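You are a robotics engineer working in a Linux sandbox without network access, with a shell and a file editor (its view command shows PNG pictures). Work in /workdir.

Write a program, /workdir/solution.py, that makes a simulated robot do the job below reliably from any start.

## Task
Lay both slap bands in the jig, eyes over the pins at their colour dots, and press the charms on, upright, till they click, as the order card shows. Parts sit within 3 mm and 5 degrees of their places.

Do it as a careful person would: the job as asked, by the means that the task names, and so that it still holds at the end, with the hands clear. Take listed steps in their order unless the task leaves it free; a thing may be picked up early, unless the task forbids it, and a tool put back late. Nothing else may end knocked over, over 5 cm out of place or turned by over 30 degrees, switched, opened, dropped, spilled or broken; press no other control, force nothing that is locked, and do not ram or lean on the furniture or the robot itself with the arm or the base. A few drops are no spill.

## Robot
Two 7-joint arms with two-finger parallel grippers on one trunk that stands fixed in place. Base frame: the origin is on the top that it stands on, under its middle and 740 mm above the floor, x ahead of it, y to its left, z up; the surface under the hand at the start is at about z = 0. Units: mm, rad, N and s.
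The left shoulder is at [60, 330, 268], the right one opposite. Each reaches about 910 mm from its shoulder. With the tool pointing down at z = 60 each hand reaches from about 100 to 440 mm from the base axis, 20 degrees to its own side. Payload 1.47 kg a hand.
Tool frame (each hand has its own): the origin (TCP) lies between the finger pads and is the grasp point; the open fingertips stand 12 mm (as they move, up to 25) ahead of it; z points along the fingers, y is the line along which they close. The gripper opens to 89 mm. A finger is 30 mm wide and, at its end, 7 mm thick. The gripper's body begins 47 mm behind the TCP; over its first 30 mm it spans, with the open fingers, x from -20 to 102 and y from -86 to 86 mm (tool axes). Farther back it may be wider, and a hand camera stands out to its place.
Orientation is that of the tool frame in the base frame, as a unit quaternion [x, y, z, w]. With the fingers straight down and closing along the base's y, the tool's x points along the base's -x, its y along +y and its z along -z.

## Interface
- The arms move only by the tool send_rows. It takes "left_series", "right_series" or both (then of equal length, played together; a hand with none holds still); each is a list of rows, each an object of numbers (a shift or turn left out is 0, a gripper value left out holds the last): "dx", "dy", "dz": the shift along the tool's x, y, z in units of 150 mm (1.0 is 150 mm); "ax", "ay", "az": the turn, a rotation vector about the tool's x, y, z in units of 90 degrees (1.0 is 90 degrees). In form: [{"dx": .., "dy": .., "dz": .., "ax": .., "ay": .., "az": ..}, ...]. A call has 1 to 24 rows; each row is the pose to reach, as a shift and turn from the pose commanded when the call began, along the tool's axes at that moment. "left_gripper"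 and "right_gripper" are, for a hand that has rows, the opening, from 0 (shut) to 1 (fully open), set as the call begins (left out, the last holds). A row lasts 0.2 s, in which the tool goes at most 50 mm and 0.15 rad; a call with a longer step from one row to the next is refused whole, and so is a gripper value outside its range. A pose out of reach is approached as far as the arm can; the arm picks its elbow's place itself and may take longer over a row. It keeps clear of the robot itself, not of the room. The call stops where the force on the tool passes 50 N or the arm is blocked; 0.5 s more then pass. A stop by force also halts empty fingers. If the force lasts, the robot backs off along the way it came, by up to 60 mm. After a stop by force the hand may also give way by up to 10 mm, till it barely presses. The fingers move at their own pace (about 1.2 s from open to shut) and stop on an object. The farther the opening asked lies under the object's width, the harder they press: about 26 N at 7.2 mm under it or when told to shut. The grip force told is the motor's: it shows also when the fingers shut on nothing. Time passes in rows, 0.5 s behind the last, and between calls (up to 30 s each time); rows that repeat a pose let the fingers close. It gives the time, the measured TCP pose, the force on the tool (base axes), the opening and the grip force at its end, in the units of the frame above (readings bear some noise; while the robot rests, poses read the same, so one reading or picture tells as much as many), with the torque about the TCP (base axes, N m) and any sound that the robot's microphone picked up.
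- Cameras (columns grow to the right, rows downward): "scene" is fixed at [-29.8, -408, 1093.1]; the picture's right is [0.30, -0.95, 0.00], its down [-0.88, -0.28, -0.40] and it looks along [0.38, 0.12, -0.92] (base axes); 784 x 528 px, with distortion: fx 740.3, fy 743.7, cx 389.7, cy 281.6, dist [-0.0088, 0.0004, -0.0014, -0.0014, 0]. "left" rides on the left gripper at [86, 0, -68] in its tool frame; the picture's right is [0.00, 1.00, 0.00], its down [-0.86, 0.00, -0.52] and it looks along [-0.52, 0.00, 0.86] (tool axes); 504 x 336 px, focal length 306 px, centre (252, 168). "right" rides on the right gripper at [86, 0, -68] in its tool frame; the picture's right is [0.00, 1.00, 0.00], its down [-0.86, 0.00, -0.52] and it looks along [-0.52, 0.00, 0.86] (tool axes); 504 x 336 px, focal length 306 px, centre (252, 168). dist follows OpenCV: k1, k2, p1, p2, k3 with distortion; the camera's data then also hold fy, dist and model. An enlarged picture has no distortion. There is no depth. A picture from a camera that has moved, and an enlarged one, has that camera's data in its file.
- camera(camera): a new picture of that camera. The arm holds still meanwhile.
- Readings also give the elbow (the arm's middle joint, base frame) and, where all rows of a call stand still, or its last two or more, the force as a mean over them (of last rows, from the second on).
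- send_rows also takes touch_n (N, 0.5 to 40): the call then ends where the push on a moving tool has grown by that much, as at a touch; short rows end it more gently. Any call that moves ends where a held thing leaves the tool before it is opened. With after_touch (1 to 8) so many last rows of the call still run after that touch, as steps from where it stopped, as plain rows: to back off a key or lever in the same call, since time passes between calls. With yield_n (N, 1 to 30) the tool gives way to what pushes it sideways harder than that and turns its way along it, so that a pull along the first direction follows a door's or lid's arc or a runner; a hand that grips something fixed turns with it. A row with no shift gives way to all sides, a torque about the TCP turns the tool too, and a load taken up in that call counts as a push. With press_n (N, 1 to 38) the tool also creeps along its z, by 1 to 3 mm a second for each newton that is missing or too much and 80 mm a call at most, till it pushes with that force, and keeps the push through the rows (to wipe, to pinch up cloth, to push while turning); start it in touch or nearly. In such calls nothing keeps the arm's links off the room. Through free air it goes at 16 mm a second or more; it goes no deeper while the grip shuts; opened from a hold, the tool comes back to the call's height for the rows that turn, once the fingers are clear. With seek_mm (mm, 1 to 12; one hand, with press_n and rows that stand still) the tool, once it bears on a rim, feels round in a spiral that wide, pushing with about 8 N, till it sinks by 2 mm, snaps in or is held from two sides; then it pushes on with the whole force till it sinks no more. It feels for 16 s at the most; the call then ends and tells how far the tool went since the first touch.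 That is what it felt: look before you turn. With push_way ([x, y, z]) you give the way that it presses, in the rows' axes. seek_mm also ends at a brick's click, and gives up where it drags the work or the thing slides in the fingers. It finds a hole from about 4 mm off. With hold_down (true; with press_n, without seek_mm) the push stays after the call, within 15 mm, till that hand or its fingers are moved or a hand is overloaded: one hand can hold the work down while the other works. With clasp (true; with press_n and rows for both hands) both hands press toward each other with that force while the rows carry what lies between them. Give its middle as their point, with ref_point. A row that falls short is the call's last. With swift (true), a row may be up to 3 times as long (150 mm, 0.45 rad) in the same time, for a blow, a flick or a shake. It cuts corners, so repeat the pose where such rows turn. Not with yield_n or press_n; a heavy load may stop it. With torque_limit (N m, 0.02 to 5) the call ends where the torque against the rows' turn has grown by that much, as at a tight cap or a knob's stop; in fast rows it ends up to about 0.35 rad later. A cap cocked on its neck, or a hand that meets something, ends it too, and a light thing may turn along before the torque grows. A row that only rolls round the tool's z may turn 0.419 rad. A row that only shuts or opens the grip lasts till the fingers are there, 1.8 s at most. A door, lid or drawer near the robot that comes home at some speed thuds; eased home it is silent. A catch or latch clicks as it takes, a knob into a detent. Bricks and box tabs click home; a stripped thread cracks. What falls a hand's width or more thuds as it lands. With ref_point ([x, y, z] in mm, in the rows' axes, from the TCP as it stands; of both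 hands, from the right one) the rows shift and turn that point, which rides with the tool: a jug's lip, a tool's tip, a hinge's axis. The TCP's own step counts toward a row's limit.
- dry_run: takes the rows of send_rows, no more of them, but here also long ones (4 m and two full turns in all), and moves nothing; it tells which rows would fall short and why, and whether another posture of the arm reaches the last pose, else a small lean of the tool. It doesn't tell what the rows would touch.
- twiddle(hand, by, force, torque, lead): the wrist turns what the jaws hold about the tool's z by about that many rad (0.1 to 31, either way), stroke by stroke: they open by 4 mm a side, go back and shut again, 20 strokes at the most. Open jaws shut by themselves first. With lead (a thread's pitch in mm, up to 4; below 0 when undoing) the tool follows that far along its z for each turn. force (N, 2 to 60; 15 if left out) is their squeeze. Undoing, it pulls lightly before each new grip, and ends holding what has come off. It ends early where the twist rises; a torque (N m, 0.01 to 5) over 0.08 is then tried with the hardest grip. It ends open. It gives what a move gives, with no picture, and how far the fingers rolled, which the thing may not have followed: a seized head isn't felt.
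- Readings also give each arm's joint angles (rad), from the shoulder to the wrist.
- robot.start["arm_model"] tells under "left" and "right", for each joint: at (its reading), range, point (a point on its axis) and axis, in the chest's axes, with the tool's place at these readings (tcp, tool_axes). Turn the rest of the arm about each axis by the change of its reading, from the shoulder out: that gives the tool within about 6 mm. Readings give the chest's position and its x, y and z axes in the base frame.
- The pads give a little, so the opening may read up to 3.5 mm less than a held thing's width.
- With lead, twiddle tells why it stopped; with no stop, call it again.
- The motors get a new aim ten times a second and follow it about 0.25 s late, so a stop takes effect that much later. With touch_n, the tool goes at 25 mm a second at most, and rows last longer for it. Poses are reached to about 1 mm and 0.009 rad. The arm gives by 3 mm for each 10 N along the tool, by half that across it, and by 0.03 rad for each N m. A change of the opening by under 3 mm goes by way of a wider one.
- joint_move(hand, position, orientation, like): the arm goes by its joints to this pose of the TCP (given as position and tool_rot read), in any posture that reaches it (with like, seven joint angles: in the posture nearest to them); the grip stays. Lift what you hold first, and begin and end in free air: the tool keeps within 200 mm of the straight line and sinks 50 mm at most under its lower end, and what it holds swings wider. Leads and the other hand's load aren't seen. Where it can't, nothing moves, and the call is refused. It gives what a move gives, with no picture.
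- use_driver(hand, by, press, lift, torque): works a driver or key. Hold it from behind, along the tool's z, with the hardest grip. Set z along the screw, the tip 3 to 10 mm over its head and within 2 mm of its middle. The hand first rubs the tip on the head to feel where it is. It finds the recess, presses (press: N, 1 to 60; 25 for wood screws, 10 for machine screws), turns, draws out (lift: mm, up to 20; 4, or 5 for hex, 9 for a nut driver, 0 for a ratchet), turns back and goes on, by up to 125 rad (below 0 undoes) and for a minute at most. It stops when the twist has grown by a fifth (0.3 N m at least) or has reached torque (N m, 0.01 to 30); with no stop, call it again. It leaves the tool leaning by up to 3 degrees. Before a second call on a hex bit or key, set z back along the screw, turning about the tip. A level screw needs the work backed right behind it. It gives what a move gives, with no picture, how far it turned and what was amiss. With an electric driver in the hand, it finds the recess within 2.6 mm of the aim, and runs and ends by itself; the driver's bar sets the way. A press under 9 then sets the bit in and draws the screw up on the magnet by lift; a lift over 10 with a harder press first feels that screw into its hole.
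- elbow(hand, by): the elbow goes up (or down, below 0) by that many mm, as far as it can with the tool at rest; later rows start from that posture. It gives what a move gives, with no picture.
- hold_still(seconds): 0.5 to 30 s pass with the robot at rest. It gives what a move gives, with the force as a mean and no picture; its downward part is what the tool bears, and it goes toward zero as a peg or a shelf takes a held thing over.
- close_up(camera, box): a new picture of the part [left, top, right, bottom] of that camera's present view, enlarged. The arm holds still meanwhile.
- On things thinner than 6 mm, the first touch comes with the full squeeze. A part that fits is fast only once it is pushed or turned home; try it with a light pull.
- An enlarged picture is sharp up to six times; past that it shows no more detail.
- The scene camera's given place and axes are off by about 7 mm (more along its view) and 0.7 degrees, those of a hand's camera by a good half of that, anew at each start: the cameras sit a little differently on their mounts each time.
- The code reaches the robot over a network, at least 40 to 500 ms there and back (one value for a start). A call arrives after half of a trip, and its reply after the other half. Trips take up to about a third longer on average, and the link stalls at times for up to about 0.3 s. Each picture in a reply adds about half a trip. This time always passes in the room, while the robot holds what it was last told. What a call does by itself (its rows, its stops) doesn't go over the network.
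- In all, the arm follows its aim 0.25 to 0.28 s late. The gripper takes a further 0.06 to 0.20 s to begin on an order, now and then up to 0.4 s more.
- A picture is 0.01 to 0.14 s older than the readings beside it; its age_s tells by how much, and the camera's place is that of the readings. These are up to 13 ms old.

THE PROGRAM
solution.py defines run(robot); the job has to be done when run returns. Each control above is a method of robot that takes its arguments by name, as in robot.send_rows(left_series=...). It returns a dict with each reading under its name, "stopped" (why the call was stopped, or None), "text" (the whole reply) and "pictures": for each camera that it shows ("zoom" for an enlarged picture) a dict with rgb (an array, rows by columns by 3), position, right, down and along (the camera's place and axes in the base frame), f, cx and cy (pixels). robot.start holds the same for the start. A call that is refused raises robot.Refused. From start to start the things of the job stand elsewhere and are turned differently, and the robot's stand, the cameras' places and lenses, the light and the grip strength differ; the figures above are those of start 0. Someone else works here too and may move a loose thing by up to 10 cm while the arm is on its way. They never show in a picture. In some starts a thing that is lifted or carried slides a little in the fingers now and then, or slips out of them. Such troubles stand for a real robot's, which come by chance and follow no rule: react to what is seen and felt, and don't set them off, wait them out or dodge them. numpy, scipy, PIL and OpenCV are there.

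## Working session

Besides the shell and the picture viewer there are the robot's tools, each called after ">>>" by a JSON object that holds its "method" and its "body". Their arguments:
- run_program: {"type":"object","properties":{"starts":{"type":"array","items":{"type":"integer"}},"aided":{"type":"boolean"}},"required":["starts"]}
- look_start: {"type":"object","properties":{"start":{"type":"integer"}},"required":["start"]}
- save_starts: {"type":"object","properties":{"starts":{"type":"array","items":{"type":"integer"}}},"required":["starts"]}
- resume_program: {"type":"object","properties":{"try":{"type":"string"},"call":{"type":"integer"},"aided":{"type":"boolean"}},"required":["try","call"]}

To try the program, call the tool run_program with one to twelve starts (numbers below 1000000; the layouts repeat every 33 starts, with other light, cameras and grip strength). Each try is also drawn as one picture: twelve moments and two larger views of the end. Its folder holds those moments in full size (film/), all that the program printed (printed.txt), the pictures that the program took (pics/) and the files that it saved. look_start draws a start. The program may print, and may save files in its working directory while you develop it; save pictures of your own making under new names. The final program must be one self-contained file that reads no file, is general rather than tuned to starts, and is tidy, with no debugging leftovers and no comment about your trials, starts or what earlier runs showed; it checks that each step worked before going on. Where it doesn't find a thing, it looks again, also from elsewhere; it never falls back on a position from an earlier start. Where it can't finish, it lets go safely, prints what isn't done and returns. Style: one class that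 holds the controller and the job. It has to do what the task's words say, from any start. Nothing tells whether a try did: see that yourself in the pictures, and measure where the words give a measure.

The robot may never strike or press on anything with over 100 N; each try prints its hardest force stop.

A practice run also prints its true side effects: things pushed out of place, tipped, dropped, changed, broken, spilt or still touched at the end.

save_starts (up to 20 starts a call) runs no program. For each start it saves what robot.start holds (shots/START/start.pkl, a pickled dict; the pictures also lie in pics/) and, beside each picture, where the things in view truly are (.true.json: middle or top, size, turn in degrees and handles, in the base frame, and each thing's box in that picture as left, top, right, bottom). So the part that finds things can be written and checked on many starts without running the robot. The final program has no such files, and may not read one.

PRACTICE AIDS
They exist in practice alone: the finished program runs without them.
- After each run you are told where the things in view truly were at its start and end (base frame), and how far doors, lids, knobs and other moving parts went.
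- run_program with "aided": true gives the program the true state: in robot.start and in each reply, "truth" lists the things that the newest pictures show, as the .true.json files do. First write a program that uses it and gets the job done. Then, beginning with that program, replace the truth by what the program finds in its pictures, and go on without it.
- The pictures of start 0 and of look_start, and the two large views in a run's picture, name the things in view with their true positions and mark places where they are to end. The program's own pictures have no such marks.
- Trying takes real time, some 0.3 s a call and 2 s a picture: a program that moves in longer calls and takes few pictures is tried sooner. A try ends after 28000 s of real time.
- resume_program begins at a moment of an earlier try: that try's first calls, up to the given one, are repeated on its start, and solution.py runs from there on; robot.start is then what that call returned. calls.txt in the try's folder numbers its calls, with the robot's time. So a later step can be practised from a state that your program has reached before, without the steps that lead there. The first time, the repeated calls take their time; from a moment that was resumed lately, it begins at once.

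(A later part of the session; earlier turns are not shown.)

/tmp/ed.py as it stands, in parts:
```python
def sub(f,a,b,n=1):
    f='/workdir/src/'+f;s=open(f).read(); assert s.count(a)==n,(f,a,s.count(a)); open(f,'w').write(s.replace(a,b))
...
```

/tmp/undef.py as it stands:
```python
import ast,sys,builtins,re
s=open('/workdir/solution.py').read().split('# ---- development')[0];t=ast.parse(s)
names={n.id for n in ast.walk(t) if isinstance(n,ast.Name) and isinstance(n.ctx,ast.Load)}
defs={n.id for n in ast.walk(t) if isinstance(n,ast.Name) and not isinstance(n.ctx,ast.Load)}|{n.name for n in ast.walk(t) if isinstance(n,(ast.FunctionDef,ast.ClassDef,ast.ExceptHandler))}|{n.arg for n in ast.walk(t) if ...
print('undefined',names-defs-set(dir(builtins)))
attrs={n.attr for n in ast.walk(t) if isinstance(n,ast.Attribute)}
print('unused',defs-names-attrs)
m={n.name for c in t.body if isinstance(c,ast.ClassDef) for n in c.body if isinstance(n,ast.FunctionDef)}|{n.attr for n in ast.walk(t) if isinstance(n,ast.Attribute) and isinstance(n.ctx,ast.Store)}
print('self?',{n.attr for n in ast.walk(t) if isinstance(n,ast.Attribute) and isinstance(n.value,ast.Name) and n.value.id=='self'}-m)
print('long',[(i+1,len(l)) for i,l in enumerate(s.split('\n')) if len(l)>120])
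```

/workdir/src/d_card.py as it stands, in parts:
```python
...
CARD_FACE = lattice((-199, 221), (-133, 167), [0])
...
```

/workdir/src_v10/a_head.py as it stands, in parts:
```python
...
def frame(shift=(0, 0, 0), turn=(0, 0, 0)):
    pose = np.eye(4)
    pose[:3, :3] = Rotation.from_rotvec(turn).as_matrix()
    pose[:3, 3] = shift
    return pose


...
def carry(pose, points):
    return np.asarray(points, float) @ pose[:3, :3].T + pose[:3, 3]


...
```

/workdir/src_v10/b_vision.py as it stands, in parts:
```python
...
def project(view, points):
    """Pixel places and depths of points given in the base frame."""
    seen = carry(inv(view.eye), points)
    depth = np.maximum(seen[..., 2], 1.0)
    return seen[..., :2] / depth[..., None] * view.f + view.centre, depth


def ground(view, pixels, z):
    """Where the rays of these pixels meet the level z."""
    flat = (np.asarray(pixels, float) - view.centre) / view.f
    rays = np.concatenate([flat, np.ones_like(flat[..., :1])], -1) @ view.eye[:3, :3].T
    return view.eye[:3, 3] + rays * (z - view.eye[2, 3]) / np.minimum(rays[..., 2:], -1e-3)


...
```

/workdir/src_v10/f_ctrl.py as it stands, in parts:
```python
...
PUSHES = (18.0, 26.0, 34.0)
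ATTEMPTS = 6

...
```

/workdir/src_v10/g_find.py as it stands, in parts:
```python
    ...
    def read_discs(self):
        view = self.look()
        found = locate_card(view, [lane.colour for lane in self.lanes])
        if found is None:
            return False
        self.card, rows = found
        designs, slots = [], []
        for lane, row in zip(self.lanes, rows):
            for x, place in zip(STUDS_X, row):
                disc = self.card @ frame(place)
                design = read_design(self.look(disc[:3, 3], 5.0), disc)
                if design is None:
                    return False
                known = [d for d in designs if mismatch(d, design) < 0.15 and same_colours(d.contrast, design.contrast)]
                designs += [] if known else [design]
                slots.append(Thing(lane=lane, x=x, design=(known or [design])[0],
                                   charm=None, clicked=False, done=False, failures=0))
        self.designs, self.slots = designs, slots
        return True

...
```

```bash
cd /tmp; python3 - <<'EOF'
from ed import *
sub('g_find.py','''        self.card, rows = found
        designs, slots = [], []
''','''        card, rows = found
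        foot = carry(card, CARD_FACE[::2]).mean(0)
        self.card = frame(ground(view, project(view, foot)[0], 0.0) - foot) @ card
        designs, slots = [], []
''')
sub('g_find.py','disc = self.card @ frame(place)','disc = card @ frame(place)')
EOF
cd /workdir; f(){ sed -n "$2,$3p" runs/033_start$1/log.txt | grep -v "  fit \| refit" | cut -c1-${4:-200}; echo ...; }; f 217 56 160 230
```

```text
#67 t80.0 _run_code/calibrate R10 [292.9, -39.6, 224.8] F[-0.7, 0.2, -0.4] w89.0 {'gripper': 1.0} 
#68 pic _run_code/calibrate right [0, 0, 504, 336]
#70 t83.5 _run_code/calibrate R13 [342.6, -123.4, 236.1] F[0.2, 0.8, -0.5] w89.0 {'gripper': 1.0} 
#71 pic _run_code/calibrate right [0, 0, 504, 336]
#73 t88.9 find_band/look_down_on R20 [285.5, 260.4, 245.1] F[0.4, -1.3, 0.3] w89.0 {'gripper': 1.0} 
#74 t90.1 find_band/look_down_on R3 [279.2, 298.3, 246.0] F[0.4, -0.3, 0.3] w89.0 {'gripper': 1.0} 
#75 pic find_band/look_down_on right [0, 0, 504, 336]
   find_band 235.8 295.7 19.5 y-85.15 t3.4 cpu0.3
#77 t91.7 hover/travel R15 [335.3, 298.0, 244.9] F[0.0, 0.8, 0.5] w35.9 {'gripper': 0.4} ['right hand out of reach, approached as far as the arm can: row 3 (row 3: the arm is stretched; short by 5.0 mm and 0.0 rad)']
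Setback: the move ended early: out of reach
#79 t93.3 find_band/look_down_on R3 [279.5, 298.2, 242.8] F[1.1, -1.0, -0.4] w88.6 {'gripper': 1.0} 
#80 pic find_band/look_down_on right [0, 0, 504, 336]
   find_band 235.7 295.9 20.3 y-85.40 t3.3 cpu0.3
#82 t98.4 travel/take_posture R20 [296.4, -496.3, 219.2] F[0.3, 0.3, -0.4] w88.6  
#83 t101.4 JOINT hover/travel/take_posture right like[-0.6, -0.3, -0.0, 2.4, 0.0, 0.9, -0.4] got[-0.6, -0.6, -0.0, 2.6, -0.0, 1.2, -0.4] 
Setback: no way to the next pose
#85 t106.3 find_band/look_down_on R20 [278.6, 298.4, 246.0] F[0.8, 0.7, 0.0] w88.6 {'gripper': 1.0} 
#86 pic find_band/look_down_on right [0, 0, 504, 336]
   find_band 235.2 296.0 19.7 y-85.32 t2.8 cpu0.3
#88 t111.3 travel/take_posture R20 [300.2, -495.6, 217.1] F[0.1, 0.0, -0.1] w88.6  
#89 t113.7 JOINT hover/travel/take_posture right like[-0.6, -0.3, -0.0, 2.4, 0.0, 0.9, -0.4] got[-0.6, -0.6, -0.0, 2.6, -0.0, 1.2, -0.4] 
#91 t118.0 hover/travel R18 [242.8, 225.9, 121.3] F[0.4, 0.0, -0.6] w35.6 {'gripper': 0.4} 
#92 pic _run_code/lay_band right [0, 0, 504, 336]
#93 t119.6 lay_band/take R4 [241.8, 226.7, 55.1] F[0.1, -0.7, 0.5] w35.6 {'gripper': 0.4} 
#94 t121.4 lay_band/take R6 [242.2, 226.9, 40.6] F[-0.3, 0.5, 0.5] w35.6 {'touch_n': 5.0} 
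#95 t123.2 take/grip R1 [242.0, 227.0, 41.1] F[-0.5, 0.1, 2.4] w24.9 {'gripper': 0.19} 
#97 t126.9 seat_band/travel R15 [358.2, -112.4, 114.5] F[-0.3, -0.2, 0.5] w24.9  
#98 pic lay_band/seat_band right [0, 0, 504, 336]
#100 t129.1 seat_band/travel R6 [239.8, -152.7, 56.3] F[-0.4, -0.3, -0.2] w24.9  
#101 t130.1 seat_band/settle R2 [239.3, -151.9, 56.1] F[0.0, 0.3, -0.7] w24.9  
#102 t132.8 lay_band/seat_band R9 [239.0, -151.8, 45.3] F[0.3, -0.6, -0.1] w24.9 {'touch_n': 3.0} ["stopped in row 9 (right hand): the force on the tool changed by as much as was asked; the commanded pose now lies on the row's lin
#103 t133.8 let_go/grip R1 [239.0, -152.1, 45.1] F[-0.8, 0.3, 0.4] w35.9 {'gripper': 0.4} 
#104 t135.2 lay_band/let_go R4 [239.1, -152.1, 65.4] F[0.2, -1.1, 0.1] w35.9  
#106 t138.8 check_band/look_down_on R14 [308.1, -153.3, 156.1] F[0.0, 0.5, 0.2] w89.1 {'gripper': 1.0} 
#107 pic check_band/look_down_on right [0, 0, 504, 336]
#109 t143.7 check_band/look_down_on R20 [307.6, -147.2, 156.5] F[0.9, -0.8, -1.0] w89.1 {'gripper': 1.0} 
#110 t144.9 check_band/look_down_on R3 [307.8, -147.4, 156.5] F[-0.6, -0.3, -0.1] w89.1 {'gripper': 1.0} 
#111 pic check_band/look_down_on right [0, 0, 504, 336]
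   check_band True cpu0.1
#113 t149.2 find_band/look_down_on R16 [299.9, -388.9, 225.8] F[0.0, -0.5, 0.3] w89.1 {'gripper': 1.0} 
#114 pic find_band/look_down_on right [0, 0, 504, 336]
   find_band 200.0 -369.5 19.1 y-100.54 t2.3 cpu0.3
#116 t151.4 travel/take_posture R6 [297.1, -496.7, 219.3] F[0.3, -0.4, 0.3] w89.1  
#117 t155.6 JOINT hover/travel/take_posture right like[-1.2, -0.3, 0.5, 2.4, -3.0, -0.9, 1.8] got[-1.4, -0.1, 0.7, 2.2, -3.1, -1.1, 2.0] 
#118 dry travel/reachable ["right hand would fall short: row 7 (row 7: the arm would meet the robot's body; short by 6.0 mm and 0.017 rad; another posture of the arm reaches the last pose)"]
#119 dry travel/reachable ["right hand would fall short: row 9 (row 9: the arm would meet the robot's body; short by 15.0 mm and 0.052 rad; another posture of the arm reaches the last pose)"]
#120 dry travel/reachable ["right hand would fall short: row 12 (row 12: the arm would meet the robot's body; short by 6.0 mm and 0.0 rad; another posture of the arm reaches the last pose)"]
Setback: no way to the next pose
#122 t157.2 look_down_on/take_posture R2 [297.9, -495.8, 220.9] F[-0.2, 0.5, 0.6] w89.1  
#123 t161.4 JOINT find_band/look_down_on/take_posture right like[-0.6, -0.3, -0.0, 2.4, 0.0, 0.9, -0.0] got[-0.6, -0.6, -0.0, 2.6, -0.0, 1.2, -0.0] 
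#125 t163.3 find_band/look_down_on R6 [300.1, -389.0, 224.5] F[0.7, -0.5, 0.0] w89.1 {'gripper': 1.0} 
#126 pic find_band/look_down_on right [0, 0, 504, 336]
   find_band 200.1 -368.9 19.5 y-100.77 t2.2 cpu0.3
#128 t165.5 travel/take_posture R6 [296.3, -496.3, 220.6] F[1.0, 0.4, -0.6] w89.1  
#129 t169.8 JOINT hover/travel/take_posture right like[-0.0, -0.3, -0.5, 2.4, 3.0, -0.9, -1.8] got[0.1, -0.1, -0.7, 2.2, 3.1, -1.1, -2.0] 
#131 t171.5 hover/travel R5 [187.1, -438.1, 119.2] F[0.5, 0.3, 0.0] w35.5 {'gripper': 0.4} 
#132 pic _run_code/lay_band right [0, 0, 504, 336]
#133 t173.1 lay_band/take R4 [186.7, -438.3, 55.0] F[-0.3, 0.0, 0.6] w35.5 {'gripper': 0.4} 
#134 t174.9 lay_band/take R6 [187.2, -437.4, 40.5] F[0.9, -0.1, 0.6] w35.5 {'touch_n': 5.0} 
#135 t176.7 take/grip R1 [187.7, -437.8, 41.1] F[-0.1, 0.7, 3.5] w25.0 {'gripper': 0.19} 
#136 dry travel/reachable ['right hand would fall short: row 13, 14, 15, 16, 17, 18, 19 (row 13: joint 1 at its end (1 is at the shoulder); short by 45.0 mm and 0.14 rad; another posture of the arm reaches the last pose)']
#137 dry travel/reachable ['right hand would fall short: row 9, 10, 11, 12 (row 9: joint 1 at its end (1 is at the shoulder); short by 43.0 mm and 0.14 rad; another posture of the arm reaches the last pose)']
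#138 dry travel/reachable ['right hand would fall short: row 13, 14, 15, 16, 17, 18, 19, 20, 21 (row 13: joint 1 at its end (1 is at the shoulder); short by 43.0 mm and 0.157 rad; another posture of the arm reaches the last pose)'
#140 t179.4 travel/take_posture R8 [298.4, -496.0, 219.9] F[0.0, -0.1, 0.2] w25.0  
#141 joint_move REFUSED travel/take_posture it found no way there; nothing moved
#142 joint_move REFUSED travel/take_posture it found no way there; nothing moved
#143 joint_move REFUSED travel/take_posture it found no way there; nothing moved
#144 joint_move REFUSED travel/take_posture it found no way there; nothing moved
#145 joint_move REFUSED travel/take_posture it found no way there; nothing moved
#146 joint_move REFUSED travel/take_posture it found no way there; nothing moved
#147 joint_move REFUSED travel/take_posture it found no way there; nothing moved
#148 joint_move REFUSED travel/take_posture it found no way there; nothing moved
#149 joint_move REFUSED travel/take_posture it found no way there; nothing moved
#150 joint_move REFUSED travel/take_posture it found no way there; nothing moved
Setback: no way to the next pose
#152 t185.4 set_down/travel R20 [308.4, -512.8, 130.4] F[0.0, -0.7, -0.2] w25.0  
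#153 t188.8 set_down/travel R14 [314.1, -521.0, 46.7] F[0.1, 0.1, -0.7] w25.0  
#154 t191.2 put_aside/set_down R9 [314.8, -521.7, 26.0] F[0.3, -0.2, -0.3] w25.0 {'touch_n': 3.0} 
#155 t192.5 let_go/grip R1 [314.8, -521.7, 26.1] F[-0.2, 0.1, -0.2] w35.9 {'gripper': 0.4} 
#156 t193.9 set_down/let_go R4 [315.0, -521.7, 45.7] F[0.2, 0.0, 0.0] w35.9  
#157 t195.1 recover/rise R3 [314.7, -521.6, 100.6] F[0.2, 0.0, 0.1] w35.9  
#159 t197.1 look_down_on/take_posture R4 [296.6, -496.7, 220.9] F[0.8, 0.3, -0.5] w35.9  
#160 t201.3 JOINT find_band/look_down_on/take_posture right like[-0.6, -0.3, -0.0, 2.4, 0.0, 0.9, 0.7] got[-0.6, -0.6, -0.0, 2.6, -0.0, 1.2, 0.7] 
#162 t202.9 find_band/look_down_on R4 [243.0, -521.0, 247.9] F[0.1, 0.0, -0.8] w88.3 {'gripper': 1.0} 
#163 pic find_band/look_down_on right [0, 0, 504, 336]
   find_band 246.5 -536.4 2.6 y12.07 t2.7 cpu0.3
#165 t206.7 hover/travel R14 [248.0, -536.7, 120.2] F[-0.7, -1.0, 1.0] w35.3 {'gripper': 0.4} 
#166 pic _run_code/lay_band right [0, 0, 504, 336]
#167 t208.3 lay_band/take R4 [246.7, -536.1, 38.4] F[0.6, -1.1, -0.5] w35.3 {'gripper': 0.4} 
#168 t210.1 lay_band/take R6 [247.3, -536.9, 24.7] F[0.6, 0.2, 0.1] w35.3 {'touch_n': 5.0} 
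#169 t211.8 take/grip R1 [247.6, -536.7, 25.3] F[-0.2, 1.2, 3.6] w24.9 {'gripper': 0.19} 
...
```

```bash
cd /workdir; f(){ sed -n "$2,$3p" runs/033_start$1/log.txt | grep -v "  fit \| refit\|pic " | cut -c1-${4:-200}; echo ...; }; f 231 262 280 250; f 231 312 330 250;  f 235 716 745 200
```

```text
#239 t291.5 bring_charm/seat_charm R4 [205.1, -309.6, 60.2] F[0.7, 1.2, -0.3] w19.8  
#240 t294.1 bring_charm/seat_charm R9 [204.3, -308.4, 51.9] F[0.2, -0.4, 0.9] w19.8 {'touch_n': 4.0} ['heard: snap']
#241 t295.5 let_go/grip R1 [204.2, -308.5, 51.9] F[-0.3, -0.6, 0.3] w32.0 {'gripper': 0.36} 
#242 t297.1 seat_charm/let_go R4 [204.4, -308.5, 71.3] F[-0.4, 0.0, 0.7] w32.0  
#244 t300.0 travel/take_posture R9 [296.9, -497.3, 219.7] F[0.4, -0.1, -0.5] w32.0  
#245 t309.5 JOINT hover/travel/take_posture right like[-1.2, -0.3, 0.5, 2.4, -3.0, -0.9, 2.5] got[-1.4, -0.1, 0.8, 2.2, -3.0, -1.1, 2.7] 
#246 dry travel/reachable ["right hand would fall short: row 6 (row 6: the arm would meet the robot's body; short by 5.0 mm and 0.017 rad; another posture of the arm reaches the last pose)"]
#247 dry travel/reachable ["right hand would fall short: row 8 (row 8: the arm would meet the robot's body; short by 18.0 mm and 0.052 rad; another posture of the arm reaches the last pose)"]
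#248 dry travel/reachable ["right hand would fall short: row 12 (row 12: the arm would meet the robot's body; short by 11.0 mm and 0.0 rad; another posture of the arm reaches the last pose)"]
Setback: no way to the next pose
#250 t311.9 travel/take_posture R2 [297.2, -495.7, 220.0] F[0.3, 0.3, 0.0] w32.0  
#251 t321.3 JOINT hover/travel/take_posture right like[-0.0, -0.3, -0.5, 2.4, 3.0, -0.9, -2.5] got[0.0, -0.1, -0.6, 2.2, 3.1, -1.1, -2.7] 
#253 t323.8 hover/travel R7 [204.6, -307.9, 97.9] F[0.6, 0.2, -0.6] w32.0 {'gripper': 0.36} 
...
#279 t370.0 bring_charm/take R3 [403.7, -172.0, 42.7] F[0.7, -0.7, -0.4] w31.6 {'gripper': 0.36} 
#280 t372.0 bring_charm/take R6 [401.6, -172.4, 28.2] F[0.5, -0.5, 0.4] w31.6 {'touch_n': 5.0} 
#281 t374.2 take/grip R1 [401.7, -172.4, 28.4] F[0.3, -0.7, -0.5] w19.5 {'gripper': 0.13} 
#282 dry travel/reachable ["right hand would fall short: row 11 (row 11: the arm would meet the robot's body; short by 16.0 mm and 0.175 rad; another posture of the arm reaches the last pose)"]
#283 dry travel/reachable ["right hand would fall short: row 11 (row 11: the arm would meet the robot's body; short by 4.0 mm and 0.052 rad; another posture of the arm reaches the last pose)"]
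#284 dry travel/reachable ["right hand would fall short: row 14 (row 14: the arm would meet the robot's body; short by 17.0 mm and 0.0 rad; another posture of the arm reaches the last pose)"]
#286 t378.9 travel/take_posture R13 [297.6, -494.5, 221.5] F[0.6, -0.4, 0.5] w19.5  
#287 t382.9 JOINT seat_charm/travel/take_posture right like[-1.2, -0.3, 0.5, 2.4, -3.0, -0.9, 2.2] got[-1.5, -0.1, 0.8, 2.2, -3.0, -1.1, 2.3] 
#288 dry travel/reachable ["right hand would fall short: row 7 (row 7: the arm would meet the robot's body; short by 20.0 mm and 0.07 rad; another posture of the arm reaches the last pose)"]
#289 dry travel/reachable ["right hand would fall short: row 9 (row 9: the arm would meet the robot's body; short by 25.0 mm and 0.087 rad; another posture of the arm reaches the last pose)"]
#290 dry travel/reachable ["right hand would fall short: row 12 (row 12: the arm would meet the robot's body; short by 7.0 mm and 0.0 rad; another posture of the arm reaches the last pose)"]
Setback: no way to the next pose
#292 t386.5 set_down/travel R8 [352.4, -380.8, 49.9] F[0.1, 0.1, 0.1] w19.5  
#293 t389.2 put_aside/set_down R9 [351.9, -380.9, 28.3] F[-0.3, 0.3, 1.1] w19.5 {'touch_n': 3.0} ["stopped in row 9 (right hand): the force on the tool changed by as much as was asked; the commanded pose now lies on the row's line, as far along as th
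#294 t390.7 let_go/grip R1 [351.9, -380.9, 28.2] F[0.0, -0.2, 0.7] w31.8 {'gripper': 0.36} 
#295 t392.3 set_down/let_go R4 [352.9, -380.5, 48.6] F[-0.3, -0.7, 0.6] w31.8  
#296 t393.6 recover/rise R3 [352.9, -380.2, 100.6] F[0.1, 0.3, 0.3] w31.8  
#298 t395.8 look_down_on/take_posture R5 [296.6, -496.8, 221.2] F[0.2, -0.2, 0.4] w31.8  
#299 t400.0 JOINT search/look_down_on/take_posture right like[-0.6, -0.3, -0.0, 2.4, 0.0, 0.9, -0.2] got[-0.6, -0.6, -0.0, 2.6, -0.0, 1.2, -0.2] 
...
#544 t664.5 hover/travel R12 [444.5, -546.7, 100.2] F[-1.4, 0.2, 0.4] w31.7 {'gripper': 0.36} 
   charm 0 449.9 -546.9 20.6 y-48.72 t30.1 s0.982 k0.956 [1.   0.87]
   plan_charm d0 right p0 cost0.0 RELAY 447.4 -546.8 39.7 y-1.69 t0.0 > 245.7 87.3 32.7 y66.01 t0.0 cpu0.0
#546 t667.1 bring_charm/take R3 [446.4, -546.5, 53.6] F[-0.1, 0.2, -0.2] w31.7 {'gripper': 0.36} 
#547 t669.1 bring_charm/take R6 [447.4, -547.3, 39.8] F[-0.4, -0.6, -1.2] w31.7 {'touch_n': 5.0} 
#548 t670.6 take/grip R1 [448.4, -547.4, 41.1] F[0.7, -0.2, 2.4] w15.1 {'gripper': 0.13} 
#549 t671.9 take/grip R1 [446.8, -547.7, 39.2] F[0.2, 1.0, -0.3] w32.0 {'gripper': 0.36} 
Setback: the thing is not in the fingers
#550 t673.3 recover/rise R3 [447.4, -547.5, 100.1] F[-0.8, -0.4, 0.0] w32.0  
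#552 t675.3 search/look_down_on R5 [436.8, -546.0, 257.9] F[-0.2, 0.6, -0.3] w88.3 {'gripper': 1.0} 
   charm 0 448.4 -546.7 18.4 y-39.62 t21.2 s0.987 k1.019 [-0.07 -0.23]
Setback: no hand can take this charm to its stud
   plan_charm d0 right p0 cost0.2 RELAY 450.1 -546.9 37.2 y-172.80 t0.0 > 245.7 87.5 31.6 y66.01 t0.0 cpu0.0
#557 t682.2 hover/travel R20 [449.2, -547.0, 119.8] F[-0.4, 0.6, 1.0] w32.0 {'gripper': 0.36} 
#558 t683.7 hover/travel R4 [450.7, -546.6, 99.3] F[0.5, 0.8, -0.6] w32.0 {'gripper': 0.36} 
   charm 0 447.7 -546.5 13.5 y-45.59 t40.1 s0.988 k1.036 [0.12 0.08]
   plan_charm d0 right p0 cost0.0 RELAY 444.4 -546.5 33.9 y-0.14 t0.0 > 245.6 87.1 34.4 y66.01 t0.0 cpu0.0
#561 t689.2 hover/travel R20 [444.3, -546.4, 101.1] F[0.0, -0.4, 0.8] w32.0 {'gripper': 0.36} 
#562 t690.4 hover/travel R2 [444.4, -546.6, 100.1] F[0.8, -0.1, 0.6] w32.0 {'gripper': 0.36} 
   charm 0 448.3 -546.7 15.9 y-45.06 t37.5 s0.983 k1.017 [0.11 0.19]
   plan_charm d0 right p0 cost0.0 RELAY 445.3 -546.5 35.3 y-3.09 t0.0 > 245.6 87.1 33.5 y66.01 t0.0 cpu0.0
#564 t693.4 bring_charm/take R3 [444.8, -546.2, 49.7] F[-0.9, -0.2, -0.6] w32.0 {'gripper': 0.36} 
#565 t695.3 bring_charm/take R6 [446.0, -546.2, 35.2] F[0.7, -0.5, 0.5] w32.0 {'touch_n': 5.0} 
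#566 t697.2 take/grip R1 [446.0, -546.3, 35.4] F[-0.2, 1.1, 0.0] w19.7 {'gripper': 0.13} 
...
```

```bash
cd /tmp; python3 - <<'EOF'
from ed import *
sub('f_ctrl.py','ATTEMPTS = 6','ATTEMPTS = 8')
EOF
cd /workdir; dev/build.sh; python3 /tmp/undef.py; cp solution.py /tmp/sol034.py; rm -rf src_v10; cp -r src src_v10
```

```text
2074 solution.py
undefined set()
unused {None, '__init__', '_'}
self? set()
long []
```

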